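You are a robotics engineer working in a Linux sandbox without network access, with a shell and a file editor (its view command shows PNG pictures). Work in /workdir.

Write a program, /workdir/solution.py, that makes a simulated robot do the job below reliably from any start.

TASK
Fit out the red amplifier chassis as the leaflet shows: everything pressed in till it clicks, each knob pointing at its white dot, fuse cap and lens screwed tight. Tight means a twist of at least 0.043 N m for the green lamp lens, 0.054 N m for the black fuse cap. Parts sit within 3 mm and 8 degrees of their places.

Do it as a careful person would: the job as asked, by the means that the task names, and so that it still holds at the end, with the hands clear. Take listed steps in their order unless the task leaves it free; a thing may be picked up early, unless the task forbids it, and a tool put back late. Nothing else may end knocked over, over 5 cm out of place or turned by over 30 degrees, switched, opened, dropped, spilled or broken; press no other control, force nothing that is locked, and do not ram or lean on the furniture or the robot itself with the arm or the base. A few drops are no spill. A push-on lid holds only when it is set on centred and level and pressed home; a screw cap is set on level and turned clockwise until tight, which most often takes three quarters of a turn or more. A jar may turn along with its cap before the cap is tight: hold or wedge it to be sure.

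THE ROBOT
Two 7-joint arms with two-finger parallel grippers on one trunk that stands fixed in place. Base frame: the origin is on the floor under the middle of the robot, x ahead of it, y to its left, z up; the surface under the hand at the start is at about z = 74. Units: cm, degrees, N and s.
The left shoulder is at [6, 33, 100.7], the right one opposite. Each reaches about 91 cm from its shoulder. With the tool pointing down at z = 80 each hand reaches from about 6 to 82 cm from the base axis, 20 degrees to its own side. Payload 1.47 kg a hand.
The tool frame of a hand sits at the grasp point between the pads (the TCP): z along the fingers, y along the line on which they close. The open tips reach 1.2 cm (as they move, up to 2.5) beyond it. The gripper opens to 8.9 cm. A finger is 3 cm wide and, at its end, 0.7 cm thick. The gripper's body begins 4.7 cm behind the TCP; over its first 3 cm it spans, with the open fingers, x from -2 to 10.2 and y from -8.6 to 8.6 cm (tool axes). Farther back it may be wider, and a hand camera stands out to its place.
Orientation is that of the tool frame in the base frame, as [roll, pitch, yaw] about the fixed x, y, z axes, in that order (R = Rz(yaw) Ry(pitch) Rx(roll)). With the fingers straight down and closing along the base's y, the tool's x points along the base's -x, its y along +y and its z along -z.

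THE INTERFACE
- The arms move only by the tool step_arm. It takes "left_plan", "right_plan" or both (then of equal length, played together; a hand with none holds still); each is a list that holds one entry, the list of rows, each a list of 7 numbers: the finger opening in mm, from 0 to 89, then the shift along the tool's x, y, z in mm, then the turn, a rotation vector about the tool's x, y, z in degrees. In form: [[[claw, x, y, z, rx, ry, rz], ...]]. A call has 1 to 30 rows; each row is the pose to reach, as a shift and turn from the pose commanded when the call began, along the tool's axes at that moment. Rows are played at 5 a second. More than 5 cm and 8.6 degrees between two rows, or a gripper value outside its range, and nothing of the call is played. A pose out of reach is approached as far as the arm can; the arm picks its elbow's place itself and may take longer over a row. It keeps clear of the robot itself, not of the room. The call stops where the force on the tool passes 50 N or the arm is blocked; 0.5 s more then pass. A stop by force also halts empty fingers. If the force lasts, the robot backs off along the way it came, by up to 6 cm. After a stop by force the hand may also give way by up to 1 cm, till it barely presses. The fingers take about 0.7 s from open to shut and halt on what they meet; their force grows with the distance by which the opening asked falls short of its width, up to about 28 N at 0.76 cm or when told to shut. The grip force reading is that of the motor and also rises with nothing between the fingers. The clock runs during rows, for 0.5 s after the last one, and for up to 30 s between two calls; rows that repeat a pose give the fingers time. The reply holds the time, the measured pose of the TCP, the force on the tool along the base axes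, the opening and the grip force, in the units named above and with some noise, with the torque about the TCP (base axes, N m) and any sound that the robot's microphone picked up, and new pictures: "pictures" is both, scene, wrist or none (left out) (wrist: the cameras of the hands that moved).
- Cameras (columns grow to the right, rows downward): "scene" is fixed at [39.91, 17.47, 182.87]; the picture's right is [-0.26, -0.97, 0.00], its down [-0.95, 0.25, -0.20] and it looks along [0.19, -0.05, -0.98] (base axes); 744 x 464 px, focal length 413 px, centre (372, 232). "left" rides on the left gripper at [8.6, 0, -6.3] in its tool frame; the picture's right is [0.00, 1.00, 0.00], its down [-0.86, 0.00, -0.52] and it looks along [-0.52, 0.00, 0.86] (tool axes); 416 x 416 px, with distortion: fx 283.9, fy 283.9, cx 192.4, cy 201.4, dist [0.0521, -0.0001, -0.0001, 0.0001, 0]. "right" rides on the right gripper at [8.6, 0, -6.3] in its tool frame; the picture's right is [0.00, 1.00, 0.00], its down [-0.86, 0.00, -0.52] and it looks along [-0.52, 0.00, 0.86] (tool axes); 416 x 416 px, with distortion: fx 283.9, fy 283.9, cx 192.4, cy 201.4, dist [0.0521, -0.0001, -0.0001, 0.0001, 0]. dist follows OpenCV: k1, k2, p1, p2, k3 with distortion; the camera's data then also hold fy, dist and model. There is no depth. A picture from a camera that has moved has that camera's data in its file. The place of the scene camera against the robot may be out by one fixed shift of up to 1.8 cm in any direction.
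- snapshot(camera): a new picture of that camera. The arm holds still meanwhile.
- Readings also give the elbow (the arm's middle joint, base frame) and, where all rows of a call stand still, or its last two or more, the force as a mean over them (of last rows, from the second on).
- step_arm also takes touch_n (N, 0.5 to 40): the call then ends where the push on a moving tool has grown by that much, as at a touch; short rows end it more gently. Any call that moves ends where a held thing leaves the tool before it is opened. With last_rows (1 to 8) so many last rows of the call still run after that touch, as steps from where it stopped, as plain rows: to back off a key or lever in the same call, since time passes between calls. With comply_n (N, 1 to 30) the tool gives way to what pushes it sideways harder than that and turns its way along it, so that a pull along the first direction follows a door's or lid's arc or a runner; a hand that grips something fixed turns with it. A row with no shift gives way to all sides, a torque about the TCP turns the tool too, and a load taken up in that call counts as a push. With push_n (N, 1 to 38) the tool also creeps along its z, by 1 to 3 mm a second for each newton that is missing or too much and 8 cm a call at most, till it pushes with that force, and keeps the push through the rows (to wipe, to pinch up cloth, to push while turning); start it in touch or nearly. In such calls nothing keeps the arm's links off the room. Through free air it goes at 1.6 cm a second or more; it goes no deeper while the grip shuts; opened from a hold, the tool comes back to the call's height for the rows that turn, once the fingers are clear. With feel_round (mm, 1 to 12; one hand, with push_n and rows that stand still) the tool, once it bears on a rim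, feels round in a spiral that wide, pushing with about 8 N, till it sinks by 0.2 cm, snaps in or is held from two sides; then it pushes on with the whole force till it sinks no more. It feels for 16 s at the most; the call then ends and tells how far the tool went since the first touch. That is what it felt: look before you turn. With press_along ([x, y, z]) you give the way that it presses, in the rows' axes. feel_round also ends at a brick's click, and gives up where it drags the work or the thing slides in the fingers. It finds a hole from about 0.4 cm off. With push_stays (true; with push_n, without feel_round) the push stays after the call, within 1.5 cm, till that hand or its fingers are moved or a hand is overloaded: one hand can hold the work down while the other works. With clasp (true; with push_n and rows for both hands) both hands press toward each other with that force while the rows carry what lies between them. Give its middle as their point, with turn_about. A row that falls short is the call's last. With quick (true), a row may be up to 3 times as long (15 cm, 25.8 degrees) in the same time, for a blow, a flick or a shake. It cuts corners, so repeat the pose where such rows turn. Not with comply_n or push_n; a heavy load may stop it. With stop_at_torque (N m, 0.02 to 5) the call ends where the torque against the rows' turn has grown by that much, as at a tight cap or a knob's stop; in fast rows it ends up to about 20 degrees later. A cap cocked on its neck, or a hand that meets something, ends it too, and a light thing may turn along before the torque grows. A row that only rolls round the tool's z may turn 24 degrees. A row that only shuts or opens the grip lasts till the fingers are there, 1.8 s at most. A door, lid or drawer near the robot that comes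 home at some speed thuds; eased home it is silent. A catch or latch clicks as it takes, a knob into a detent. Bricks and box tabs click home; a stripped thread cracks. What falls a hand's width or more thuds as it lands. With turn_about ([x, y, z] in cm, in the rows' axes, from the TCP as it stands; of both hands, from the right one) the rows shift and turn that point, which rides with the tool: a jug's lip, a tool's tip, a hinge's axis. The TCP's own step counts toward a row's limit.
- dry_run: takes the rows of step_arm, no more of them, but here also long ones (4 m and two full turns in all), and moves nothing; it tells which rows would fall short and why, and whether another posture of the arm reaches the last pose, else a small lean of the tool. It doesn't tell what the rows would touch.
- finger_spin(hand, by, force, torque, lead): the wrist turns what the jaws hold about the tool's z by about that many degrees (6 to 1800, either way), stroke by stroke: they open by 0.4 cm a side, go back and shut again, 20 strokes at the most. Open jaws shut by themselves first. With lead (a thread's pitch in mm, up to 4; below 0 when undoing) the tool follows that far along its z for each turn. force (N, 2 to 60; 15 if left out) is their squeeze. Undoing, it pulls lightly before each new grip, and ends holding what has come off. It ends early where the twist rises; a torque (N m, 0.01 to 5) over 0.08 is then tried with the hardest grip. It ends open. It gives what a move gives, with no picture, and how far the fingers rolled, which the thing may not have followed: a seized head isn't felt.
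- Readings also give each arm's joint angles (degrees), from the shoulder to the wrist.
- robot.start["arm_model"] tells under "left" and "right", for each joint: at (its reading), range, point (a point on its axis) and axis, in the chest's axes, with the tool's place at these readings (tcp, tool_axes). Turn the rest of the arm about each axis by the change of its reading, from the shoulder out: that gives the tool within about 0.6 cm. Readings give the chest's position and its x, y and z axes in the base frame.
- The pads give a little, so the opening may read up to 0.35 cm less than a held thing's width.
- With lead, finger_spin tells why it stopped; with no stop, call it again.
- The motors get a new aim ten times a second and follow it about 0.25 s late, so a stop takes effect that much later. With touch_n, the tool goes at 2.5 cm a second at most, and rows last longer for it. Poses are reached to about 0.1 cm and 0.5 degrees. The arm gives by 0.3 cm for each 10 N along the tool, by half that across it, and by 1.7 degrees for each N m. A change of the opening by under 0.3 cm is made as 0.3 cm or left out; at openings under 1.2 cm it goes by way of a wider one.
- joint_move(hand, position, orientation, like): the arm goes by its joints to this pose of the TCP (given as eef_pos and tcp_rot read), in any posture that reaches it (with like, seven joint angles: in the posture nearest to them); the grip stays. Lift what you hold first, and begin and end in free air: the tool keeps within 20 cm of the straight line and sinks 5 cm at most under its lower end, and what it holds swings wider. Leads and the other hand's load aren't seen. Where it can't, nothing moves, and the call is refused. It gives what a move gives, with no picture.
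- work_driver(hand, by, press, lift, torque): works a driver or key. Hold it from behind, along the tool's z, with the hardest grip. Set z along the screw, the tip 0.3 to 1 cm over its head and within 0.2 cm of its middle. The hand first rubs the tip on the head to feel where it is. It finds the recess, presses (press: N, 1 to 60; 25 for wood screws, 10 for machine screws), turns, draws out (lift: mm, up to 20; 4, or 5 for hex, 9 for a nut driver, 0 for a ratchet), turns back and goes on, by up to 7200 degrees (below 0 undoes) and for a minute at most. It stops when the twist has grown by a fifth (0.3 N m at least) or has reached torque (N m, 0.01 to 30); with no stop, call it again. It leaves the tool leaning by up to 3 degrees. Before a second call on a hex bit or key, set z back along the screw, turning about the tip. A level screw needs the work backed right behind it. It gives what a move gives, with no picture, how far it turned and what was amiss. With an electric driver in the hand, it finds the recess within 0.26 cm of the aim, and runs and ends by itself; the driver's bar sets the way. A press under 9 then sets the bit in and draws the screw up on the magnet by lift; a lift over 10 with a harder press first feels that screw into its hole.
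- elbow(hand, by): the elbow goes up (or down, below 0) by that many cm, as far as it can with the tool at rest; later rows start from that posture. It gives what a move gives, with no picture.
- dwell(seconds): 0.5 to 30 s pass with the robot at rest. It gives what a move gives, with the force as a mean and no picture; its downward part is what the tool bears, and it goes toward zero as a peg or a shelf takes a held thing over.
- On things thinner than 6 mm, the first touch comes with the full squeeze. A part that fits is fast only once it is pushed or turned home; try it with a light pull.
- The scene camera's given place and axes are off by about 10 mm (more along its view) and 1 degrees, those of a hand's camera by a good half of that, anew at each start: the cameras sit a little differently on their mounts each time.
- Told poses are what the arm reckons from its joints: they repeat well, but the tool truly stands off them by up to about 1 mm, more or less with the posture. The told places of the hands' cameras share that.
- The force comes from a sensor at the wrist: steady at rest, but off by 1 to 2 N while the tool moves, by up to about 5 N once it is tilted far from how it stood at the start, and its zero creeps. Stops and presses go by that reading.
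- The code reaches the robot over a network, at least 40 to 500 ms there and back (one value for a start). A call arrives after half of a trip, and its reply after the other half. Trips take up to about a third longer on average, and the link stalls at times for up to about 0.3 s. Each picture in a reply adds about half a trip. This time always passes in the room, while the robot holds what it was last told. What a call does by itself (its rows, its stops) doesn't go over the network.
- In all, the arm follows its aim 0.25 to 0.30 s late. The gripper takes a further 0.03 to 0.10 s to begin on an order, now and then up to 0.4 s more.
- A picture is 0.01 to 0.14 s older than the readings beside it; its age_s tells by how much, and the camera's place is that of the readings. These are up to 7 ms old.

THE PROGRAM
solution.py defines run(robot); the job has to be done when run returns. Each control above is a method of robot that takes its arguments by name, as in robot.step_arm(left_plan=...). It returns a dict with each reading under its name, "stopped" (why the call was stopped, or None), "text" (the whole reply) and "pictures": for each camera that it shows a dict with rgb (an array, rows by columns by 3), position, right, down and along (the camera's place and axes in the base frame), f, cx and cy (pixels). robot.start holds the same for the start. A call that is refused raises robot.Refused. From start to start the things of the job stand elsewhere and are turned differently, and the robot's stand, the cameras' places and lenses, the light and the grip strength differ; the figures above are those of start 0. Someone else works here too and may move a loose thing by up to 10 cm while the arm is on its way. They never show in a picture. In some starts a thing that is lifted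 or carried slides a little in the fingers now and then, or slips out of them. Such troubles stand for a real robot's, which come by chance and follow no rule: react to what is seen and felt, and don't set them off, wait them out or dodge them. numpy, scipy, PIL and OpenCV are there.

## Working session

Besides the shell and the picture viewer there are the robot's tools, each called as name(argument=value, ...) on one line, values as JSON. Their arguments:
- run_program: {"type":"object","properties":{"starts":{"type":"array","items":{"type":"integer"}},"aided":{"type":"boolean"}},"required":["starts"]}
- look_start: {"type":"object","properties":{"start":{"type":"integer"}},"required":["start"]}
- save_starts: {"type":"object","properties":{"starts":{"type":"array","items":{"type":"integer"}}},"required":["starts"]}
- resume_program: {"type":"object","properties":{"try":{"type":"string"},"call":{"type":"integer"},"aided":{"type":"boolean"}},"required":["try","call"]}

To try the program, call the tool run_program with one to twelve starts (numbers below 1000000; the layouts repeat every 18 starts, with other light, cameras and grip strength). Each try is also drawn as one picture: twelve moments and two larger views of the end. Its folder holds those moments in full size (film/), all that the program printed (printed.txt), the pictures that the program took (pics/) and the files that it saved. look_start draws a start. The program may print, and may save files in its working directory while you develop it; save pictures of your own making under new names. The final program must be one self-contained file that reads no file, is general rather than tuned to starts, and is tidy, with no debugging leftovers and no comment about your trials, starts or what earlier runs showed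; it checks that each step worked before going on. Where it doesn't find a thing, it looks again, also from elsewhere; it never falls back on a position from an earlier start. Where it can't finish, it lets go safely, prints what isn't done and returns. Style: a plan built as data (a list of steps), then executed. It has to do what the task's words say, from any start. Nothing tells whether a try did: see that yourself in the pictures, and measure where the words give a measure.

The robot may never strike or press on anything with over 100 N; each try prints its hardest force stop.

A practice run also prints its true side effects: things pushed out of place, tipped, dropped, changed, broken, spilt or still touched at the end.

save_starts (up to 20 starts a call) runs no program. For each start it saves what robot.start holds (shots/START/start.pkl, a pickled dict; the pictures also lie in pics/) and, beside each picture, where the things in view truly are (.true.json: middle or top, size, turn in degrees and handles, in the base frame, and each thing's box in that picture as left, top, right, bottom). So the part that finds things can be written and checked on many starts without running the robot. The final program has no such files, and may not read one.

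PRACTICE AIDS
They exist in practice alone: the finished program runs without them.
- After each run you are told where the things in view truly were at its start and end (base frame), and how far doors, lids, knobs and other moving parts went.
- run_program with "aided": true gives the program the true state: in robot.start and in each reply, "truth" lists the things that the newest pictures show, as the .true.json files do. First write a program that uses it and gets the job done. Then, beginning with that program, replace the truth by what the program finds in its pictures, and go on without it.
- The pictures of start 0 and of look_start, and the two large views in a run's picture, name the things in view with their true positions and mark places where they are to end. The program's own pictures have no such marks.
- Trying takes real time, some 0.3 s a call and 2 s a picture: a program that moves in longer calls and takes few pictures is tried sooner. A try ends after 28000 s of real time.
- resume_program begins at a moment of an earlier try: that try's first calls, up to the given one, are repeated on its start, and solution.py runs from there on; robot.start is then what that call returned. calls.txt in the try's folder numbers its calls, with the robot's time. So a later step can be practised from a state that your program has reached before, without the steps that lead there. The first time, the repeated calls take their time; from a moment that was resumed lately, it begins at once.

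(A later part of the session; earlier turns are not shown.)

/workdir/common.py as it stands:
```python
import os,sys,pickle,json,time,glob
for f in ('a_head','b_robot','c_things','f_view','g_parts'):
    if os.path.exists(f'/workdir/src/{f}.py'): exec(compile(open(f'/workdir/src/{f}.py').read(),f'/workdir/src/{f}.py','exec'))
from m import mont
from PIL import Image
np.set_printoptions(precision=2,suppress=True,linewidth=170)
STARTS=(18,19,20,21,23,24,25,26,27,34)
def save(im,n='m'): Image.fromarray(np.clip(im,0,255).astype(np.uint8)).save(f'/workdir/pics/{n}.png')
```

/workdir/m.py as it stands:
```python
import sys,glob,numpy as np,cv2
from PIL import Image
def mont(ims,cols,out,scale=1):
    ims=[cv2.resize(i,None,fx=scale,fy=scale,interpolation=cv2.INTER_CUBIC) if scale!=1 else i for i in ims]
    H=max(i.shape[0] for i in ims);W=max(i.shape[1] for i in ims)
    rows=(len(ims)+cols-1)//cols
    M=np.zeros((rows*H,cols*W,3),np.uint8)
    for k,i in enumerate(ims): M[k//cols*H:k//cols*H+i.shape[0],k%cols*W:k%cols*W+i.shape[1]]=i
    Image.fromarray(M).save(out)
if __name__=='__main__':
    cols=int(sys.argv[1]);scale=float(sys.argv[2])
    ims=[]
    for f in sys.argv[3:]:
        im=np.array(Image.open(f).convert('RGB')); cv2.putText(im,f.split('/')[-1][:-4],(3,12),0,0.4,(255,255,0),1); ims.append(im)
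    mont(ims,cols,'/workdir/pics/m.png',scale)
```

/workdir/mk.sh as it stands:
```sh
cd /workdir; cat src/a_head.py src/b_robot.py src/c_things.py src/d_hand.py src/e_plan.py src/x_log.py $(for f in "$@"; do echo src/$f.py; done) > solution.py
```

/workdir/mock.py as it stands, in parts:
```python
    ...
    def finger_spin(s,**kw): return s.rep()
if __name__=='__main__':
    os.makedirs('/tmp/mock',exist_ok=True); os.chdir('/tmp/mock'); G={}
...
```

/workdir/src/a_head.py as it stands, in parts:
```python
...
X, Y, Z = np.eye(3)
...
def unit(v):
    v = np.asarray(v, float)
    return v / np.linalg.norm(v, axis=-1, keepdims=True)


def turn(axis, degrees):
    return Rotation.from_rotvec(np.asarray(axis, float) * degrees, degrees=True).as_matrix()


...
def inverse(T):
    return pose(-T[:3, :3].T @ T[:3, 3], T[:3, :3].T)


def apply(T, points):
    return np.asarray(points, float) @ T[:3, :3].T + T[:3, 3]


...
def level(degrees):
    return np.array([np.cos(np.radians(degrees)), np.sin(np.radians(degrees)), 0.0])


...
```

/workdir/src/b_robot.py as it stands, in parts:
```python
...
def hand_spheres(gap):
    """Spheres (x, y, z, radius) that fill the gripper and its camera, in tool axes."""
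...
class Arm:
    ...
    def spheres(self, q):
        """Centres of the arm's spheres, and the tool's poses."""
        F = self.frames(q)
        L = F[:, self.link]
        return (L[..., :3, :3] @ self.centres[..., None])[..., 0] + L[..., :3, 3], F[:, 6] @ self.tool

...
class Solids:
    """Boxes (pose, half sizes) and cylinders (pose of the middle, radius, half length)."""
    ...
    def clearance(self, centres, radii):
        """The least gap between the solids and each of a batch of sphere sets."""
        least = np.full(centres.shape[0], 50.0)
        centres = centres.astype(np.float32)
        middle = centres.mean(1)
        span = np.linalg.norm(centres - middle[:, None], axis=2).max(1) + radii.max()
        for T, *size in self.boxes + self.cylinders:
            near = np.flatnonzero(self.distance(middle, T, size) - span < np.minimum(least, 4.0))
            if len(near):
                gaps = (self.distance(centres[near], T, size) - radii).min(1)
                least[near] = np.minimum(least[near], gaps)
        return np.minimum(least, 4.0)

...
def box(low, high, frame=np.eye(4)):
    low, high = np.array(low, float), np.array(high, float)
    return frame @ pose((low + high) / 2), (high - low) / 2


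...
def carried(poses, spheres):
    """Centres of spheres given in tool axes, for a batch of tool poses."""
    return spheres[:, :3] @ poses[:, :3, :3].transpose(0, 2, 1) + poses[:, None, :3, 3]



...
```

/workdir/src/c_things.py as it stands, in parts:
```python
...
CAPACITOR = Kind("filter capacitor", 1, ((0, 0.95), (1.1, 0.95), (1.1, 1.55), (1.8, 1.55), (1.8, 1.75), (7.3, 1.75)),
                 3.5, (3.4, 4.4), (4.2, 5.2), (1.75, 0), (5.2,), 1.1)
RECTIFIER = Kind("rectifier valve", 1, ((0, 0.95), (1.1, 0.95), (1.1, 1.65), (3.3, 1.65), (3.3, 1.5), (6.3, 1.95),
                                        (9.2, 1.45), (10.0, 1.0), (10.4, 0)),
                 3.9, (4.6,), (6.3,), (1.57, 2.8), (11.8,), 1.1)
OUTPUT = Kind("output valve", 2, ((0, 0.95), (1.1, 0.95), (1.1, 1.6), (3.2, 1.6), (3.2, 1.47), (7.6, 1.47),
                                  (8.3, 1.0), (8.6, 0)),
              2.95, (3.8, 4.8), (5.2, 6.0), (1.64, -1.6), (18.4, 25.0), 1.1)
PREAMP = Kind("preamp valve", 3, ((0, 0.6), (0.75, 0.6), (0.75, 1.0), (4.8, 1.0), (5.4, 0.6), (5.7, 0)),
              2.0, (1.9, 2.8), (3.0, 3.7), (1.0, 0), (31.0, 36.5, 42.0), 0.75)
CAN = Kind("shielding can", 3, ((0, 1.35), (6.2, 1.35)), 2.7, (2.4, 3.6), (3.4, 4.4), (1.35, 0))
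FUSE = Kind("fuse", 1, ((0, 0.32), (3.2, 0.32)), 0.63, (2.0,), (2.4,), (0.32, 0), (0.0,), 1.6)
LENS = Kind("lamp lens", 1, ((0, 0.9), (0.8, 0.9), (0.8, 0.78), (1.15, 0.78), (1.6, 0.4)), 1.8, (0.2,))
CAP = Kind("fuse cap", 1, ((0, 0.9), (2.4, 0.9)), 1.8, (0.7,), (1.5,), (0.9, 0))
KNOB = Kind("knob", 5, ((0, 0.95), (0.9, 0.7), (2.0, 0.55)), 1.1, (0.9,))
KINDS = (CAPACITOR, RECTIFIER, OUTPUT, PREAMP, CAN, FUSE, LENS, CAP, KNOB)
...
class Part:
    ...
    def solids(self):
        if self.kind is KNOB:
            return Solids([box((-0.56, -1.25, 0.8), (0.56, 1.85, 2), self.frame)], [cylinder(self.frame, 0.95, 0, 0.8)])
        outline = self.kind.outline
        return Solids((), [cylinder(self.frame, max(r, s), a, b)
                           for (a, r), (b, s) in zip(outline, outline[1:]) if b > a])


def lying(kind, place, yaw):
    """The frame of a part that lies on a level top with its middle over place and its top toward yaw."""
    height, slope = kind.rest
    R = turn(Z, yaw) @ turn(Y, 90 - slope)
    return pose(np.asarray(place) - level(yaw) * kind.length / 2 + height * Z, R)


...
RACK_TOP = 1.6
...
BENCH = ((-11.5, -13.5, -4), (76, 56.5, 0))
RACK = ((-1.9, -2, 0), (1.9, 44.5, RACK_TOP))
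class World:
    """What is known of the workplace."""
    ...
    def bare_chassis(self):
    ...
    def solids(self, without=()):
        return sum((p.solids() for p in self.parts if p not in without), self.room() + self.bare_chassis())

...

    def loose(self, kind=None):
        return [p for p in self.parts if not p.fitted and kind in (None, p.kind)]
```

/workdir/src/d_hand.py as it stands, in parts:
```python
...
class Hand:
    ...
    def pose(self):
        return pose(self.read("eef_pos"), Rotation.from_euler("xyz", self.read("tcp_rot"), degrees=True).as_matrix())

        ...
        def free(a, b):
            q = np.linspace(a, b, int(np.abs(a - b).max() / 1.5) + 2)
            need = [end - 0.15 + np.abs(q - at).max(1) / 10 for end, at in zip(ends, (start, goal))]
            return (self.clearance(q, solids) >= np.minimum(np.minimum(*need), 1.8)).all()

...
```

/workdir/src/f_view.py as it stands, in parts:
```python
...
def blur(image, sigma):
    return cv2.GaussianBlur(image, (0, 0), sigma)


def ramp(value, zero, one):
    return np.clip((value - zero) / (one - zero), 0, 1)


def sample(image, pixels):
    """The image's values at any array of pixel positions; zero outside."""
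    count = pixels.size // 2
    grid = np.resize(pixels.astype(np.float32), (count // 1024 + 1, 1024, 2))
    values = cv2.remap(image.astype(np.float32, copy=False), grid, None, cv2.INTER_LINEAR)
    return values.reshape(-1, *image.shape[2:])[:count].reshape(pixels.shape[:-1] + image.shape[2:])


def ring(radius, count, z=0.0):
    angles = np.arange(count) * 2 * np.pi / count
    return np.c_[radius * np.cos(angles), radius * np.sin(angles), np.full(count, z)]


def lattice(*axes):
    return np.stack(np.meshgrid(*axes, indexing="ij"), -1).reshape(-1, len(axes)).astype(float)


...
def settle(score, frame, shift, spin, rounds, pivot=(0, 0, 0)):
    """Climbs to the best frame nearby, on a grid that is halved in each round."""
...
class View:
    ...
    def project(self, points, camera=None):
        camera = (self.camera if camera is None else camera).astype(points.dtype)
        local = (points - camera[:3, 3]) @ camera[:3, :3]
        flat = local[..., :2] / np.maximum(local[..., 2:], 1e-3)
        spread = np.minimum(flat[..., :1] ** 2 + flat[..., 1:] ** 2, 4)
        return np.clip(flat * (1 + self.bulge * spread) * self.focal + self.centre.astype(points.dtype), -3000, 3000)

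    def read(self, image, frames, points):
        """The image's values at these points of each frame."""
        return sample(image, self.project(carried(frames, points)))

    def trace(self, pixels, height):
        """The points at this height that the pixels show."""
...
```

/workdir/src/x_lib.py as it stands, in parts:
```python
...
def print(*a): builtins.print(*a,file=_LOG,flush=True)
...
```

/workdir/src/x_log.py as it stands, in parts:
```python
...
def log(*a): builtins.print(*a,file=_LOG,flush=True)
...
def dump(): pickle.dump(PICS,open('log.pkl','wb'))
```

```bash
cd /workdir && cat > src/g_parts.py <<'E'


# ---------------------------------------------------------------- finding the parts

class Scan(View):
    """A view with its colours taken against the bench top, its edges, and what the hand hides."""

    def __init__(self, picture, mount, world, tool, spheres):
        super().__init__(picture, mount)
        rows, columns = self.red.shape
        pixels = lattice(np.arange(rows), np.arange(columns))[:, ::-1]
        ground = self.trace(pixels, world.bench[2, 3])
        self.rays = (ground - self.camera[:3, 3]).reshape(rows, columns, 3).astype(np.float32)
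        hand = np.zeros((rows, columns), np.uint8)
        centres = apply(tool, spheres[:, :3])
        for at, depth, radius in zip(self.project(centres), apply(inverse(self.camera), centres)[:, 2], spheres[:, 3]):
            if depth > 4:
                cv2.circle(hand, tuple(int(a) for a in at), int((radius + 0.35) * self.focal / depth), 1, -1)
        self.free = hand == 0
        self.free[:3] = self.free[-3:] = self.free[:, :3] = self.free[:, -3:] = False
        self.open = self.free & ~self.covers(Solids(world.bare_chassis().boxes))
        x, y, _ = apply(inverse(world.bench), ground).T.reshape(3, rows, columns)
        bare = self.open & (x > BENCH[0][0]) & (x < 36) & (y > BENCH[0][1]) & (y < BENCH[1][1])
        self.tone = self.logs - self.backdrop(bare & ~self.covers(Solids([box(*RACK, world.bench)])))
        soft = blur(self.logs, 0.9)
        dx, dy = cv2.Sobel(soft, -1, 1, 0, scale=0.125), cv2.Sobel(soft, -1, 0, 1, scale=0.125)
        twice = np.dstack([(dx * dx - dy * dy).mean(2), (2 * dx * dy).mean(2)])
        strength = np.linalg.norm(twice, axis=2) ** 0.5 + 1e-6
        crest = cv2.dilate(strength, np.ones((3, 3), np.uint8))
        self.edges = twice * (strength / (crest ** 2 + 0.02 ** 2) / strength)[..., None]

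    def covers(self, solids):
        """The pixels whose line of sight meets one of the solids."""
        hit = np.zeros(self.red.shape, bool)
        for T, half in solids.boxes + [(T, np.array([r, r, h])) for T, r, h in solids.cylinders]:
            eye = apply(inverse(T), self.camera[:3, 3])
            slopes = 1 / (np.moveaxis(self.rays @ T[:3, :3].astype(np.float32), 2, 0) + 1e-9)
            ends = [[float(s * h - e) * slope for h, e, slope in zip(half, eye, slopes)] for s in (-1, 1)]
            hit |= np.maximum(np.minimum(*ends).max(0), 0) < np.maximum(*ends).min(0)
        return hit

    def backdrop(self, bare):
        """The colour that the empty bench top would have at each pixel."""
        logs, bare = self.logs[::4, ::4], bare[::4, ::4] & (np.ptp(self.logs[::4, ::4], axis=2) < 0.12)
        guess = np.full_like(logs, np.median(logs[bare]) if bare.sum() > 50 else 5.0)
        for sigma, below, above in ((20, 0.5, 0.3), (10, 0.25, 0.15), (6, 0.15, 0.1), (4, 0.12, 0.08)):
            step = (logs - guess).mean(2)
            weights = (bare & (step > -below) & (step < above)).astype(np.float32)[..., None]
            guess = (blur(logs * weights, sigma) + 0.03 * guess) / (blur(weights, sigma)[..., None] + 0.03)
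        return cv2.resize(guess, self.red.shape[::-1])
E
cat >> common.py <<'E'
NAMES={'capacitor':CAPACITOR,'rectifier':RECTIFIER,'output':OUTPUT,'preamp':PREAMP,'shielding':CAN,'cartridge':FUSE,'lens':LENS,'fuse cap':CAP,'knob':KNOB}
def kindof(x): return next((v for n,v in NAMES.items() if n in x['name']),None)
def alltruth(L):
    out=[]
    for e in L[::-1]:
        for x in e['truth'] or []:
            if kindof(x) and not any(o['name']==x['name'] and np.linalg.norm(np.subtract(o['centre'],x['centre']))<1 for o in out): out.append(x)
    return out
def load(s):
    L=pickle.load(open(f'runs/018_start{s}/log.pkl','rb')); M,C,B=pickle.load(open('cal.pkl','rb'))[s]
    if s==20: M=pose((0.25,0.2,0.1),turn((0.26,0.6,0),1)); C=pose((84.6,14.7,74),turn(Z,100)); B[2,3]=74
    W=World(B,C); sv=[e for e in L if e['tag']=='survey']
    return L,W,[Scan(e['pic'],M,W,e['pose'],hand_spheres(e['gap'])) for e in sv],alltruth(L)
E
cat > v3.py <<'E'
from common import *
rows={k:[] for k in KINDS}
for s in STARTS:
    t0=time.time(); L,W,V,T=load(s); print(s,len(T),[(k.name,k.count-n) for k in KINDS if (n:=sum(kindof(x) is k for x in T))!=k.count],round(time.time()-t0,1))
    for x in T:
        k=kindof(x); c=np.array(x['centre'])
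        if len(rows[k])>=10 or (k.rest and k is not CAP and k is not FUSE and x['tilt']<45) or (k.count>1 and any(r[0]==s for r in rows[k])): continue
        def q(v): u=v.project(c); return np.linalg.norm(u-(200,170))+1000*(sample(blur(v.open*1.,8),u[None])[0]<0.9)
        v=min(V,key=q); best=None
        for a in (0,90):
            d=level(x['yaw']+a); e=np.cross(Z,d); h=6 if k.length>4 else 3
            g=lattice(np.linspace(-2.5,2.5,70)*h/6,np.linspace(-h,h,168)); im=sample(v.tone,v.project(c+g[:,:1]*e+g[:,1:]*d)).reshape(70,168,3)
            sc=np.abs(im[25:45]).mean()
            if best is None or sc>best[0]: best=sc,im
        rows[k].append((s,np.clip(np.exp(best[1])*150-12,0,255).astype(np.uint8)))
mont([r[1] for k in KINDS for r in (rows[k]*10)[:10]],10,'pics/m.png')
E
python3 v3.py
```

```text
18 16 [('lamp lens', 1), ('fuse cap', 1)] 0.9
19 18 [] 1.0
20 16 [('lamp lens', 1), ('fuse cap', 1)] 0.9
21 18 [] 0.9
23 16 [('lamp lens', 1), ('fuse cap', 1)] 0.8
24 18 [] 0.8
25 15 [('lamp lens', 1), ('fuse cap', 1), ('knob', 1)] 0.9
26 17 [('fuse cap', 1)] 0.8
27 15 [('lamp lens', 1), ('fuse cap', 1), ('knob', 1)] 0.8
34 18 [] 0.9
```

View /workdir/pics/m.png

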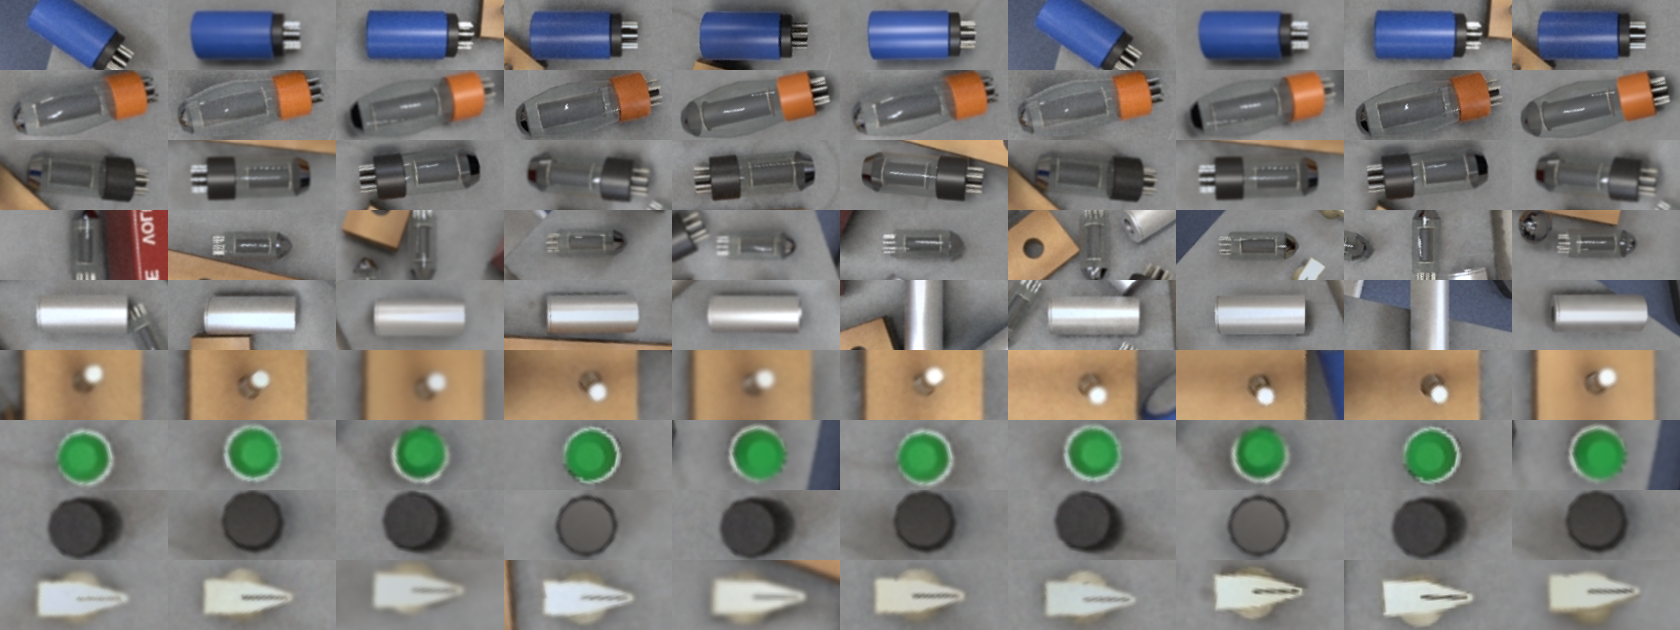

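```bash
cd /workdir && python3 - <<'E'
s=open('src/g_parts.py').read()
s=s.replace('''        self.edges = twice * (strength / (crest ** 2 + 0.02 ** 2) / strength)[..., None]
''','''        edges = twice / (crest ** 2 + 0.015 ** 2)[..., None]
        red, green, blue = np.moveaxis(blur(self.tone, 0.7), 2, 0)
        light, plain = (red + green + blue) / 3, ramp(np.abs(red - blue), 0.35, 0.2)
        paints = {"blue": ramp(blue - red, 0.45, 0.7), "orange": ramp(red - green, 0.35, 0.5) * ramp(green - blue, 0.2, 0.4),
                  "green": ramp(green - red, 0.2, 0.5) * ramp(green - blue, 0.1, 0.3),
                  "black": ramp(light, -0.25, -0.6) * plain, "dark": ramp(light, -0.08, -0.3) * plain,
                  "smoke": ramp(light, -0.08, -0.25) * ramp(light, -1.0, -0.7) * plain,
                  "bright": ramp(light, 0.0, 0.2) * plain, "pins": ramp(blur(strength, 1.5), 0.02, 0.06) * plain}
        self.sharp = {name: image * self.free for name, image in paints.items()} | {"edge": edges * self.free[..., None]}
        self.soft = {name: blur(image, 1.5) for name, image in self.sharp.items()}
''')
s+='''

# What the round parts look like: bands (paint, from, to, radius) along the axis, and rings (paint, height, radius, way it faces).
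BANDS = {
    CAPACITOR: (("pins", 0, 1.1, 0.95), ("black", 1.1, 1.8, 1.55), ("blue", 1.8, 7.3, 1.75)),
    RECTIFIER: (("pins", 0, 1.1, 0.95), ("orange", 1.1, 3.3, 1.65), ("smoke", 4.2, 8.7, 1.0), ("dark", 9.5, 10.2, 0.8)),
    OUTPUT: (("pins", 0, 1.1, 0.95), ("black", 1.1, 3.2, 1.6), ("smoke", 4.0, 7.1, 0.9), ("dark", 7.7, 8.4, 0.9)),
    PREAMP: (("pins", 0, 0.75, 0.6), ("smoke", 1.6, 4.3, 0.6), ("dark", 4.8, 5.4, 0.65)),
    CAN: (("bright", 0, 6.2, 1.35),),
    FUSE: (("bright", 0, 3.2, 0.32),),
    LENS: (("pins", 0, 0.8, 0.9),),
    CAP: (("black", 0, 2.4, 0.9),),
}
FACES = {
    CAPACITOR: (("bright", 7.3, 1.35, 1),), RECTIFIER: (("dark", 9.7, 1.2, 1),), OUTPUT: (("dark", 7.9, 1.3, 1),),
    PREAMP: (("dark", 5.0, 0.9, 1),), CAN: (("bright", 6.2, 1.35, 1), ("dark", 0, 1.25, -1)),
    FUSE: (("bright", 3.2, 0.32, 1),), LENS: (("green", 1.0, 0.78, 1),), CAP: (("dark", 2.4, 0.9, 1),),
}
BLADE = np.array([(-0.58, -1.25), (0.58, -1.25), (0.56, 0.2), (0.12, 1.85), (-0.12, 1.85), (-0.56, 0.2)])


def marks(kind):
    """Sample points of a part whose x faces the camera: by paint, rows of point, outward normal and tangent."""
    out = {}

    def add(paint, points, normal, tangents=(0, 0, 0)):
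        rows = np.concatenate(np.broadcast_arrays(np.array(points, float), normal, tangents), 1)
        out[paint] = np.r_[out.get(paint, np.zeros((0, 9))), rows].astype(np.float32)

    if kind is KNOB:
        corners = np.c_[BLADE, np.full(len(BLADE), kind.length)]
        for a, b in zip(corners, np.roll(corners, -1, 0)):
            count = int(np.linalg.norm(b - a) / 0.3) + 1
            add("edge", a + np.outer(np.arange(0.5, count) / count, b - a), Z, unit(b - a))
        add("bright", np.r_[lattice((-0.35, 0, 0.35), (-1, -0.6, -0.2), [2]), lattice((-0.3, 0.3), (0.2, 0.7), [2])], Z)
        return out
    front = np.array([level(a) for a in (-50, -17, 17, 50)])
    for paint, low, high, radius in BANDS[kind]:
        count = int((high - low) / 0.7) + 2
        for z in low + (high - low) * np.arange(0.5, count) / count:
            add(paint, front * radius * 0.9 + z * Z, X)
            add("edge", np.array([-Y, Y]) * radius + z * Z, X, Z)
        for z in (low, high):
            add("edge", front * radius + z * Z, X, np.cross(Z, front))
    for paint, z, radius, way in FACES[kind]:
        add(paint, ring(0.7 * radius, 12, z), way * Z)
        add("edge", ring(radius, 12, z), way * Z, np.cross(Z, ring(1, 12)))
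    return out


MARKS = {kind: marks(kind) for kind in KINDS}


def likeness(kind, frames, scans, rough=False, detail=False):
    """How well each frame of a part of this kind matches the scans, from 0 to 1."""
    sums = {paint: np.zeros((2, len(frames))) for paint in MARKS[kind]}
    for scan in scans:
        pixels = scan.project(frames[:, :3, 3])
        shown = np.flatnonzero((np.abs(pixels - scan.centre) < 260).all(1))
        if not len(shown):
            continue
        F = frames[shown].astype(np.float32)
        eye = unit(scan.camera[:3, 3] - F[:, :3, 3] - F[:, :3, 2] * kind.length / 2)
        if kind is not KNOB:
            F[:, :3, 1] = unit(np.cross(F[:, :3, 2], eye) + 1e-6 * F[:, :3, 1])
            F[:, :3, 0] = np.cross(F[:, :3, 1], F[:, :3, 2])
        facing = (eye[:, None] @ F[:, :3, :3])[:, 0].astype(np.float32)
        for paint, rows in MARKS[kind].items():
            rows = rows[::2 if rough and paint != "edge" else 1]
            pixels = scan.project(carried(F, rows))
            values = sample((scan.soft if rough else scan.sharp)[paint], pixels)
            if paint == "edge":
                u, v = np.moveaxis(scan.project(carried(F, rows[:, :3] + 0.05 * rows[:, 6:])) - pixels, 2, 0)
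                values = (values[..., 0] * (v * v - u * u) - 2 * values[..., 1] * u * v) / (u * u + v * v + 1e-6)
            weights = np.clip(facing @ rows[:, 3:6].T, 0, 1) * sample(scan.open, pixels) * (2 if rough and paint != "edge" else 1)
            sums[paint][:, shown] += (weights * values).sum(1), weights.sum(1)
    if detail:
        return {paint: round(float(a[0] / (b[0] + 1e-6)), 2) for paint, (a, b) in sums.items()}
    edge, paint = sums.pop("edge"), sum(sums.values())
    return (edge[0] / (edge[1] + 5) + paint[0] / (paint[1] + 5)) / 2


def candidates(kind, world, places, yaws):
    """Frames in which a loose part may rest with its middle over these places of the bench top."""
    places = np.c_[places[:, :2], np.full(len(places), world.bench[2, 3])]
    rests = [np.eye(4)] if kind in (CAN, CAP, LENS) else []
    rests += [pose(R=turn(Z, yaw)) for yaw in yaws if kind is KNOB]
    rests += [lying(kind, np.zeros(3), yaw) for yaw in yaws if kind.rest]
    frames = np.tile(np.array(rests), (len(places), 1, 1, 1))
    frames[..., :3, 3] += places[:, None]
    return frames.reshape(-1, 4, 4)
'''
open('src/g_parts.py','w').write(s)
E
cat > v4.py <<'E'
from common import *
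rows={k:[] for k in KINDS}; avg={k:[] for k in KINDS}; EST={}
for s in STARTS:
    t0=time.time(); L,W,V,T=load(s); EST[s]=[]
    for x in T:
        k=kindof(x); c=np.array(x['centre'])
        if k.holes and x['tilt']<45: continue
        fr=candidates(k,W,c+lattice([-.3,0,.3],[-.3,0,.3],[0]),np.arange(0,360,6)); F=fr[np.argmax(likeness(k,fr,V,True))]
        F,sc=settle(lambda f:likeness(k,f,V),F,0.12,2 if F[2,2]<.5 or k is KNOB else 0,3,(0,0,k.length/2)); p=Part(k,F); EST[s].append((KINDS.index(k),F))
        rows[k].append((sc,*((p.middle-c)@np.c_[F[:3,2 if not p.stands else 1],Z]),np.linalg.norm((p.middle-c)[:2]),*likeness(k,F[None],V,detail=True).values()))
        if k.rest and p.stands: continue
        def q(v): u=v.project(c); return np.hypot(*(v.camera[:2,3]-c[:2]))+1000*(sample(blur(v.open*1.,12),u[None])[0]<0.9)
        v=min(V,key=q)
        if q(v)>9: continue
        if p.stands: g=lattice(np.linspace(-2,2,160),np.linspace(-5.5,5.5,440),[k.length]); P=apply(F,g)
        else: g=lattice([0],np.linspace(-2,2,160),np.linspace(-0.25,10.75,440)); P=apply(F,g)
        avg[k].append(sample(v.tone,v.project(P)).reshape(160,440,3))
ims=[]
for k in KINDS:
    if rows[k]: r=np.array(rows[k]); print(k.name,len(r),len(avg[k]),'score,along,z,dist',list(MARKS[k]),'\n  mean',r.mean(0),'\n  min ',r.min(0),'\n  max ',r.max(0))
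    if avg[k]:
        im=np.clip(np.exp(np.mean(avg[k],0))*150-12,0,255).astype(np.uint8); o=10 if k.rest and k is not CAP else 20
        for i in range(o,440,40):
            for j in (0,40,80,120,159): cv2.circle(im,(i,j),1,(255,255,0),-1)
        ims.append(im)
mont(ims,2,'pics/m.png',1.5); pickle.dump(EST,open('est.pkl','wb'))
E
time python3 v4.py
```

```text
filter capacitor 6 6 score,along,z,dist ['pins', 'edge', 'black', 'blue', 'bright'] 
  mean [0.66 0.04 0.07 0.09 0.98 0.44 0.88 0.91 0.  ] 
  min  [ 0.62 -0.07  0.01  0.03  0.96  0.39  0.74  0.86  0.  ] 
  max  [0.71 0.25 0.14 0.26 1.   0.49 0.96 0.96 0.  ]
rectifier valve 5 5 score,along,z,dist ['pins', 'edge', 'orange', 'smoke', 'dark'] 
  mean [0.56 0.02 0.06 0.11 0.69 0.33 0.89 0.8  0.86] 
  min  [ 0.54 -0.03 -0.01  0.06  0.55  0.32  0.78  0.7   0.71] 
  max  [0.59 0.14 0.12 0.16 0.78 0.35 0.98 0.93 1.  ]
output valve 7 7 score,along,z,dist ['pins', 'edge', 'black', 'smoke', 'dark'] 
  mean [ 0.57 -0.08  0.05  0.13  0.96  0.26  0.9   0.93  0.78] 
  min  [ 0.53 -0.14 -0.08  0.03  0.92  0.2   0.78  0.79  0.64] 
  max  [ 0.6  -0.01  0.12  0.33  0.99  0.3   0.99  0.97  0.97]
preamp valve 28 27 score,along,z,dist ['pins', 'edge', 'smoke', 'dark'] 
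  mean [0.51 0.02 0.03 0.18 0.83 0.19 0.88 0.87] 
  min  [ 0.46 -0.2  -0.04  0.06  0.54  0.12  0.63  0.56] 
  max  [0.58 0.18 0.1  0.6  0.98 0.26 0.97 0.99]
shielding can 30 26 score,along,z,dist ['bright', 'edge', 'dark'] 
  mean [ 0.54 -0.02  0.08  0.12  0.59  0.54  0.44] 
  min  [ 0.41 -0.13 -0.04  0.    0.34  0.42  0.  ] 
  max  [0.63 0.1  0.15 0.47 0.72 0.63 0.98]
lamp lens 5 5 score,along,z,dist ['pins', 'edge', 'green'] 
  mean [0.68 0.02 0.03 0.12 0.98 0.47 1.  ] 
  min  [ 0.68 -0.06 -0.04  0.07  0.97  0.44  0.99] 
  max  [0.69 0.12 0.1  0.13 0.99 0.48 1.  ]
fuse cap 4 0 score,along,z,dist ['black', 'edge', 'dark'] 
  mean [ 0.73 -0.04  0.05  0.09  0.99  0.57  0.96] 
  min  [ 0.72 -0.12 -0.04  0.04  0.98  0.53  0.84] 
  max  [0.75 0.03 0.1  0.15 1.   0.6  1.  ]
knob 48 48 score,along,z,dist ['edge', 'bright'] 
  mean [ 0.78 -0.28  0.04  0.29  0.68  0.99] 
  min  [ 0.68 -0.4  -0.04  0.07  0.49  0.96] 
  max  [ 0.82 -0.03  0.1   0.43  0.75  1.  ]
real	0m35.343s
user	0m56.990s
sys	0m0.683s
```

View /workdir/pics/m.png

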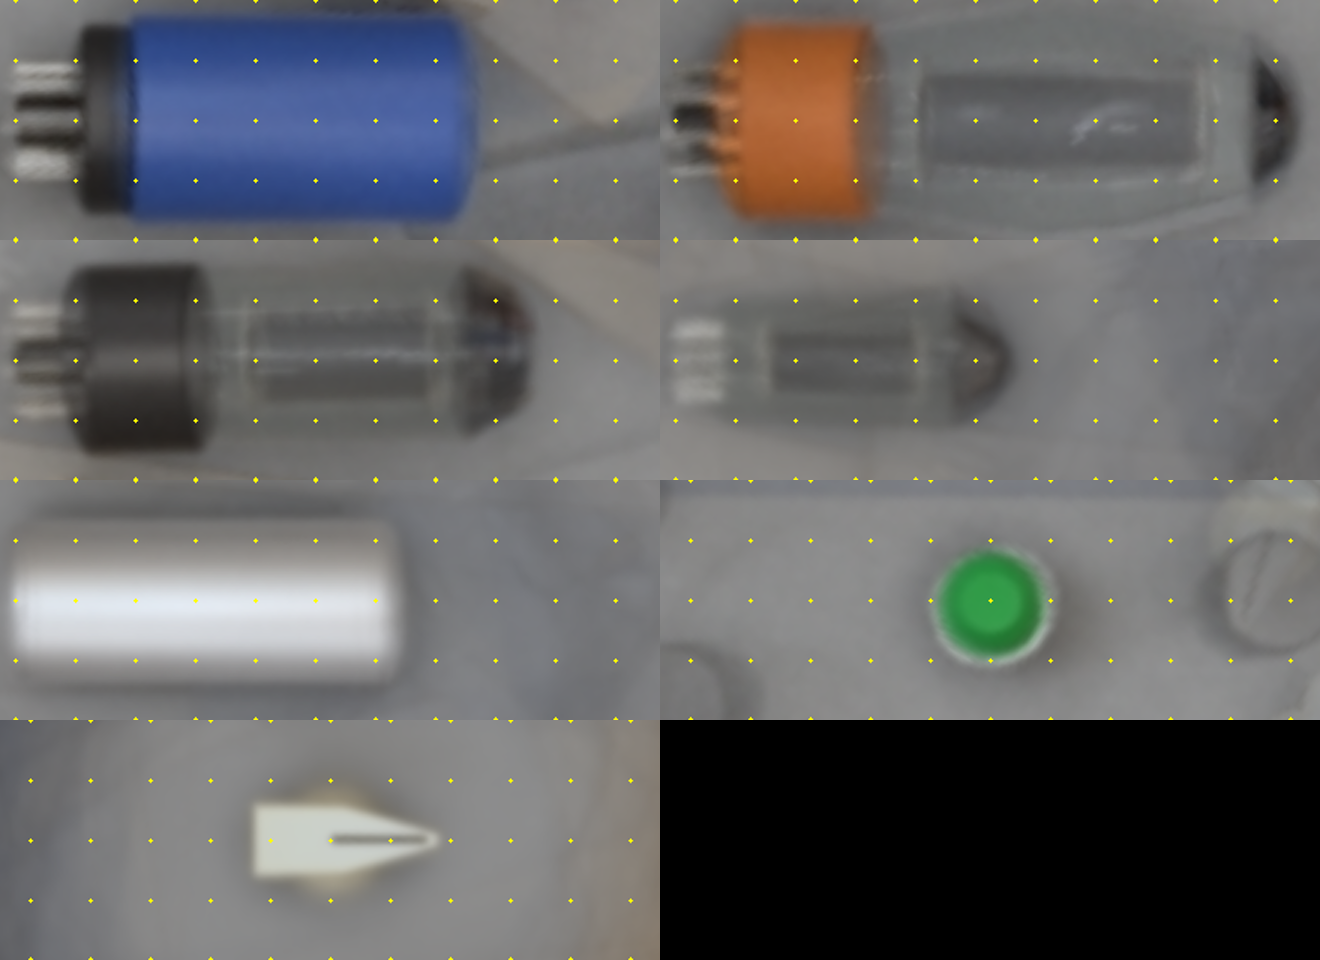

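```bash
cd /workdir && python3 - <<'E'
s=open('src/g_parts.py').read()
a=s.index('# What the round parts look like'); b=s.index('BLADE = ')
s=s[:a]+'''# What the round parts look like. Bands: paint, then height and radius of either end. Faces: paint, height, radius, way.
BANDS = {
    CAPACITOR: (("pins", 0, 0.9, 1.1, 0.9), ("black", 1.1, 1.55, 1.9, 1.55), ("blue", 1.9, 1.72, 7.3, 1.72)),
    RECTIFIER: (("pins", 0, 0.9, 1.1, 0.9), ("orange", 1.1, 1.65, 3.3, 1.65), ("smoke", 4.2, 0.75, 8.6, 0.75),
                ("dark", 9.6, 1.1, 10.3, 0.5)),
    OUTPUT: (("pins", 0, 0.9, 1.1, 0.9), ("black", 1.1, 1.6, 3.2, 1.6), ("smoke", 4.05, 0.72, 6.85, 0.72),
             ("dark", 7.55, 1.4, 8.45, 0.7)),
    PREAMP: (("pins", 0, 0.65, 0.8, 0.65), ("glass", 1.1, 1.07, 4.6, 1.07), ("smoke", 1.6, 0.48, 4.0, 0.48),
             ("dark", 4.75, 1.0, 5.5, 0.3)),
    CAN: (("bright", 0, 1.35, 6.2, 1.35),),
    FUSE: (("bright", 0, 0.32, 3.2, 0.32),),
    LENS: (("pins", 0, 0.95, 0.7, 0.95),),
    CAP: (("black", 0, 0.95, 2.4, 0.95),),
}
FACES = {
    CAPACITOR: (("pale", 7.3, 1.35, 1),), RECTIFIER: (("dark", 9.6, 1.1, 1),), OUTPUT: (("dark", 7.55, 1.4, 1),),
    PREAMP: (("dark", 4.75, 1.0, 1),), CAN: (("bright", 6.2, 1.35, 1), ("dark", 6.2, 0.5, 1), ("dark", 0, 1.25, -1)),
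    FUSE: (("bright", 3.2, 0.32, 1),), LENS: (("green", 0.9, 0.8, 1),), CAP: (("dark", 2.4, 0.95, 1),),
}
KEY_PAINT = {CAPACITOR: "blue", RECTIFIER: "smoke", OUTPUT: "smoke", PREAMP: "smoke", CAP: "black"}
'''+s[b:]
s=s.replace("[(-0.58, -1.25), (0.58, -1.25), (0.56, 0.2), (0.12, 1.85), (-0.12, 1.85), (-0.56, 0.2)]","[(-0.6, -1.27), (0.6, -1.27), (0.57, 0.25), (0.1, 1.8), (-0.1, 1.8), (-0.57, 0.25)]")
a=s.index('    for paint, low, high, radius in BANDS'); b=s.index('    for paint, z, radius, way')
s=s[:a]+'''    for paint, low, first, high, last in BANDS[kind]:
        count = int((high - low) / 0.7) + 2
        for share in np.arange(0.5, count) / count:
            z, radius = low + share * (high - low), first + share * (last - first)
            if paint != "glass":
                add(paint, front * radius * 0.85 + z * Z, X)
            if paint != "pins":
                add("edge", np.array([-Y, Y]) * radius + z * Z, X, unit([(0, s * (last - first), high - low) for s in (-1, 1)]))
        for z, radius in {"glass": (), "pins": (), "dark": ((low, first),)}.get(paint, ((low, first), (high, last))):
            add("edge", front * radius + z * Z, X, np.cross(Z, front))
'''+s[b:]
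s=s.replace('''"bright": ramp(light, 0.0, 0.2) * plain, "pins"''','''"bright": ramp(light, 0.0, 0.2) * plain, "pale": ramp(light, -0.5, -0.2) * plain,
                  "pins"''')
s+='''

def polish(kind, frame, scans):
    """The best frame near this one, and its likeness."""
    spin = 0 if kind is not KNOB and frame[2, 2] > 0.8 else 20 / max(kind.length, 4)
    return settle(lambda f: likeness(kind, f, scans), frame, 0.16, spin, 4, (0, 0, kind.length / 2))


def search(kind, world, scans, places, count):
    """The best matches for a loose part of this kind over these places and in the rack: (likeness, part)."""
    lifted = places + (kind.rest or (kind.length,))[0] * Z
    seen = np.array([sample(scan.open, scan.project(lifted)) for scan in scans])
    keyed = np.array([sample(scan.soft[KEY_PAINT.get(kind, "bright")], scan.project(lifted)) for scan in scans])
    keyed = (keyed * seen).sum(0) > 0.4 * seen.sum(0) + 0.1
    frames = [candidates(kind, places[keyed], np.arange(0, 360, 10)), candidates(kind, places, ())]
    frames = np.concatenate(frames + [hole[None] for hole in world.holes(kind)])
    others = sum((part.solids() for part in world.parts), Solids(world.bare_chassis().boxes[:1]))
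    core = kind.spheres * (1, 1, 1, 0.5)
    frames = frames[others.clearance(carried(frames, core), core[:, 3]) > 0]
    scores = np.concatenate([likeness(kind, chunk, scans, True) for chunk in np.array_split(frames, len(frames) // 4000 + 1)])
    middles, found = carried(frames, kind.length / 2 * Z[None])[:, 0], []
    while len(found) < count and len(frames) and scores.max() > 0.15:
        best = np.argmax(scores)
        frame, score = polish(kind, frames[best], scans)
        found.append((score, Part(kind, frame)))
        alike = (frames[:, :3, 1:3] * frames[best, :3, 1:3]).sum(1)[:, 0 if kind is KNOB else 1] > 0.85
        scores[alike & (np.linalg.norm(middles - middles[best], axis=1) < 1.2)] = 0
    return sorted(found, key=lambda match: -match[0])
'''
a=s.index('def candidates'); b=s.index('def polish')
s=s[:a]+'''def candidates(kind, places, yaws):
    """Frames in which a loose part may rest with its middle over these places; with no yaws, those of a round one upright."""
    rests = [pose(R=turn(Z, yaw)) if kind is KNOB else lying(kind, np.zeros(3), yaw) for yaw in yaws if kind is not LENS]
    rests += [np.eye(4)] if kind in (CAN, CAP, LENS) and not len(yaws) else []
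    frames = np.tile(np.reshape(rests, (-1, 4, 4)), (len(places), 1, 1, 1))
    frames[..., :3, 3] += places[:, None]
    return frames.reshape(-1, 4, 4)


'''+s[b:]
open('src/g_parts.py','w').write(s)
s=open('src/c_things.py').read()
s=s.replace('''    def loose(self''','''    def holes(self, kind):
        return [self.bench @ pose((0, y, RACK_TOP - kind.pins)) for y in kind.holes]

    def loose(self''')
open('src/c_things.py','w').write(s)
s=open('src/b_robot.py').read()
s=s.replace('''        least = np.full(centres.shape[0], 50.0)''','''        least = np.full(len(centres), 50.0)''')
open('src/b_robot.py','w').write(s)
E
cat > v5.py <<'E'
from common import *
from multiprocessing import Pool
cv2.setNumThreads(1)
ORDER=(CAPACITOR,RECTIFIER,LENS,KNOB,OUTPUT,CAN,CAP,PREAMP,FUSE)
def one(s):
    t0=time.time(); L,W,V,T=load(s); out=[]
    places=apply(W.bench,lattice(np.arange(-11.5,34,0.5),np.arange(-13.5,56,0.5),[0]))
    for k in ORDER:
        got=0; mine=[]
        for sc,p in search(k,W,V,places,3*k.count+3):
            core=k.spheres*(1,1,1,.5)
            cl=[q.solids().clearance(carried(p.frame[None],core),core[:,3])[0]<0 for _,q in mine]
            d=min([np.linalg.norm(p.middle-x['centre']) for x in T if kindof(x) is k],default=-1)
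            if any(cl): tag='rival' 
            elif got<k.count: tag='take'; got+=1; W.parts.append(p); mine.append((sc,p))
            else: tag='next'
            out.append((s,KINDS.index(k),tag,sc-(mine[cl.index(True)][0] if tag=='rival' else 0),d,p.frame,float(p.frame[:3,2]@mine[cl.index(True)][1].frame[:3,2]) if tag=='rival' else 0))
    return out,time.time()-t0
if __name__=='__main__':
    R=Pool(2).map(one,STARTS); print([round(r[1]) for r in R]); R=[o for r in R for o in r[0]]; pickle.dump(R,open('det.pkl','wb'))
    for k in ORDER:
        r=[o for o in R if KINDS[o[1]] is k]; f=lambda o:f"{o[3]:.2f}@{o[0]}{'s' if o[5][2,2]>.8 else ''}"
        tk=sorted([o for o in r if o[2]=='take'],key=lambda o:o[3]); nx=sorted([o for o in r if o[2]=='next'],key=lambda o:-o[3]); rv=sorted([o for o in r if o[2]=='rival' and o[6]<0.9],key=lambda o:-o[3])
        print(k.name,len(tk),'low',*map(f,tk[:4]),'| next',*map(f,nx[:3]),'| rival',*map(f,rv[:3]),'| off',[f(o)+f' {o[4]:.1f}' for o in tk if o[4]>0.45+0.2*(k is KNOB)])
E
OMP_NUM_THREADS=1 OPENBLAS_NUM_THREADS=1 python3 v5.py
```

```text
[9, 8, 9, 8, 8, 7, 9, 7, 7, 8]
filter capacitor 10 low 0.49@23s 0.50@27s 0.51@21s 0.52@18s | next | rival -0.18@25 -0.19@20 -0.21@24 | off []
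rectifier valve 10 low 0.45@26s 0.46@24s 0.47@21s 0.47@25s | next 0.43@34 0.42@21 0.41@18 | rival | off []
lamp lens 10 low 0.66@27s 0.66@25s 0.67@26s 0.67@34s | next 0.45@19s 0.45@23s 0.44@19s | rival | off []
knob 50 low 0.66@19s 0.66@21s 0.67@34s 0.67@19s | next 0.72@27s 0.71@26s 0.70@23s | rival | off ['0.66@19s 20.7', '0.66@21s 10.2', '0.67@34s 14.7', '0.67@19s 6.7', '0.68@25s 23.3', '0.68@34s 21.0', '0.69@34s 19.8', '0.69@25s 5.8', '0.69@19s 16.7', '0.69@21s 16.6', '0.70@18s 18.9', '0.70@18s 19.1', '0.71@24s 19.0', '0.77@27s 12.3', '0.80@25s 9.8']
output valve 20 low 0.40@24s 0.41@20 0.41@26s 0.42@27s | next 0.45@25 0.45@23s 0.44@21 | rival -0.01@19 -0.01@24 -0.01@19 | off ['0.41@20 29.9', '0.42@26 32.8', '0.42@19 32.1', '0.43@24 25.0', '0.43@34 29.6', '0.45@23 23.5', '0.47@27 23.9']
shielding can 29 low 0.38@21 0.38@21 0.40@24 0.40@25 | next | rival -0.00@34 -0.00@19 -0.01@18 | off ['0.38@21 0.7', '0.38@21 0.9', '0.40@24 0.9', '0.40@25 0.9', '0.45@18 0.6', '0.46@19 0.7', '0.46@34 0.7', '0.47@25 0.6', '0.49@19 0.7']
fuse cap 10 low 0.65@25s 0.69@20s 0.71@19s 0.71@27s | next 0.57@27s 0.55@20s 0.53@27s | rival -0.17@20 -0.17@20 -0.18@20 | off []
preamp valve 30 low 0.54@24 0.56@25 0.57@23 0.57@18 | next 0.60@26 0.59@20 0.59@34 | rival -0.02@21 -0.04@26 -0.04@20 | off ['0.54@24 14.1', '0.61@34 30.6']
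fuse 10 low 0.33@27 0.38@25 0.39@20 0.41@34 | next 0.46@23 0.46@26s 0.43@19 | rival -0.01@26 -0.01@34 -0.01@26 | off ['0.33@27 35.6', '0.38@25 30.1', '0.39@20 21.4', '0.41@34 43.2', '0.46@21 45.8', '0.47@26 48.2', '0.51@19 45.3', '0.54@18 31.8']
```

```bash
cd /workdir && python3 - <<'E'
s=open('src/g_parts.py').read()
s=s.replace('''    edge, paint = sums.pop("edge"), sum(sums.values())
    return (edge[0] / (edge[1] + 5) + paint[0] / (paint[1] + 5)) / 2
''','''    edge, seen = sums.pop("edge")
    paint, shown = np.moveaxis(list(sums.values()), 1, 0)
    weights = shown / (shown + 4) + 1e-6
    colour = np.exp((weights * np.log(0.05 + 0.95 * paint / (shown + 1e-3))).sum(0) / weights.sum(0))
    return np.sqrt(np.maximum(edge / (seen + 5), 0) * colour)
''')
s=s.replace('''"pale": ramp(light, -0.5, -0.2) * plain,
                  "pins"''','''"dull": ramp(light, 0.15, 0.0),
                  "pale": ramp(light, -0.5, -0.2) * plain, "line": ramp(blur(light, 2) - light, -0.02, 0.06),
                  "pins"''')
s=s.replace('''[2])], Z)
        return out''','''[2])], Z)
        add("line", lattice([0], (0.2, 0.5, 0.8, 1.1), [2]), Z)
        add("dull", np.r_[lattice((-0.4, 0.4), [-1.9], [2]), lattice((-1.2, 1.2), (-1.2, 1.2), [2]), [(0, 2.4, 2)]], Z)
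        return out''')
s=s.replace('''    for paint, z, radius, way in FACES''','''    if kind in (CAN, FUSE):
        add("dull", lattice([0], np.array([-1, 1]) * (kind.width / 2 + 0.35), np.linspace(0.3, kind.length - 0.3, 4)), X)
        add("dull", lattice([0], [0], (-0.9, -0.6, kind.length + 0.6, kind.length + 0.9)), X)
    for paint, z, radius, way in FACES''')
s=s.replace('''    CAN: (("bright", 0, 1.35, 6.2, 1.35),),''','''    CAN: (("metal", 0, 1.35, 6.2, 1.35),),''')
s=s.replace('''"dull": ramp(light, 0.15, 0.0),''','''"dull": ramp(light, 0.15, 0.0),
                  "metal": ramp(cv2.dilate(light, np.ones((9, 9), np.uint8)), 0.0, 0.25) * plain,''')
s=s.replace('CAP: "black"}','CAP: "black", CAN: "metal"}')
open('src/g_parts.py','w').write(s)
E
OMP_NUM_THREADS=1 OPENBLAS_NUM_THREADS=1 python3 v5.py
```

```text
[9, 8, 9, 9, 9, 7, 9, 7, 8, 9]
filter capacitor 10 low 0.47@23s 0.48@27s 0.49@18s 0.52@21s | next | rival -0.23@20 -0.26@20 -0.32@20 | off []
rectifier valve 10 low 0.34@26s 0.36@24s 0.36@25s 0.37@21 | next 0.36@21s 0.27@21 0.27@34 | rival -0.15@21 -0.19@18 -0.19@34 | off ['0.37@21 26.8']
lamp lens 10 low 0.62@27s 0.63@26s 0.65@34s 0.65@25s | next 0.53@20s 0.31@18s 0.25@26s | rival | off []
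knob 50 low 0.60@24s 0.63@20s 0.64@20s 0.65@20s | next 0.57@26s 0.56@26s 0.56@18s | rival | off ['0.60@24s 18.2', '0.78@27s 12.3', '0.81@25s 9.8']
output valve 20 low 0.34@24s 0.34@34s 0.38@27s 0.38@27s | next 0.39@20s 0.38@26s 0.34@18 | rival -0.21@20 -0.22@25 -0.24@18 | off ['0.45@20 32.8', '0.46@26 37.3']
shielding can 30 low 0.30@24 0.51@24 0.52@20 0.52@21 | next 0.31@18 0.29@26 | rival -0.00@26 -0.02@18 -0.02@21 | off ['0.30@24 2.6', '0.52@20 0.5', '0.54@18 0.5', '0.54@27 0.8']
fuse cap 10 low 0.64@25s 0.67@20s 0.70@27s 0.71@19s | next 0.58@34 0.57@18 0.57@34 | rival -0.21@20 -0.22@20 -0.23@20 | off []
preamp valve 30 low 0.50@24 0.53@25 0.54@18 0.55@23 | next 0.57@21 0.56@19 0.56@20 | rival -0.03@21 -0.08@21 -0.08@21 | off ['0.50@24 13.2', '0.53@25 51.5', '0.57@20 21.1', '0.59@21 43.6', '0.62@34 30.7']
fuse 10 low 0.37@21 0.40@20 0.49@27s 0.50@34s | next 0.41@34 0.39@24 0.39@24 | rival | off ['0.37@21 46.0', '0.40@20 14.9']
```

```bash
cd /workdir && cat > v6.py <<'E'
from common import *
R=pickle.load(open('det.pkl','rb')); sel=eval(sys.argv[1]); ims=[]; cache={}
for o in sorted([o for o in R if sel(o[0],KINDS[o[1]],*o[2:5])],key=lambda o:(o[1],o[0]))[:32]:
    s,k,F=o[0],KINDS[o[1]],o[5]
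    if s not in cache: cache[s]=load(s)
    L,W,V,T=cache[s]; c=Part(k,F).middle
    v=min(V,key=lambda v:np.hypot(*(v.camera[:2,3]-c[:2]))+1000*(sample(blur(v.open*1.,8),v.project(c)[None])[0]<0.7)); u=v.project(c)
    im=cv2.warpAffine(np.clip(np.exp(v.tone)*150-12,0,255).astype(np.uint8),np.array([[1.6,0,100-1.6*u[0]],[0,1.6,100-1.6*u[1]]]),(200,200))
    a,b=((v.project(apply(F,[(0,0,0),(0,0,k.length)] if k is not KNOB else [(0,0,2),(0,1.8,2)]))-u)*1.6+100).astype(int)
    cv2.circle(im,tuple(a),3,(255,0,0),-1); cv2.circle(im,tuple(b),3,(0,255,0),-1)
    cv2.putText(im,f"{s} {k.name[:7]} {o[2]} {o[3]:.2f}",(2,10),0,0.4,(255,255,0),1); cv2.putText(im,' '.join(f"{n[0]}{int(x*100)}" for n,x in likeness(k,F[None],V,detail=True).items()),(2,195),0,0.4,(255,255,0),1); ims.append(im)
mont(ims,8,'pics/m.png')
E
python3 v6.py "lambda s,k,t,sc,d: (t=='take' and d>0.48+.2*(k is KNOB)) or (t=='next' and k in(PREAMP,CAP,LENS) and sc>0.525) or (t=='take' and k is RECTIFIER and sc<0.37)"
```

```text
bash:  3405 Killed                     python3 v6.py "lambda s,k,t,sc,d: (t=='take' and d>0.48+.2*(k is KNOB)) or (t=='next' and k in(PREAMP,CAP,LENS) and sc>0.525) or (t=='take' and k is RECTIFIER and sc<0.37)"
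```

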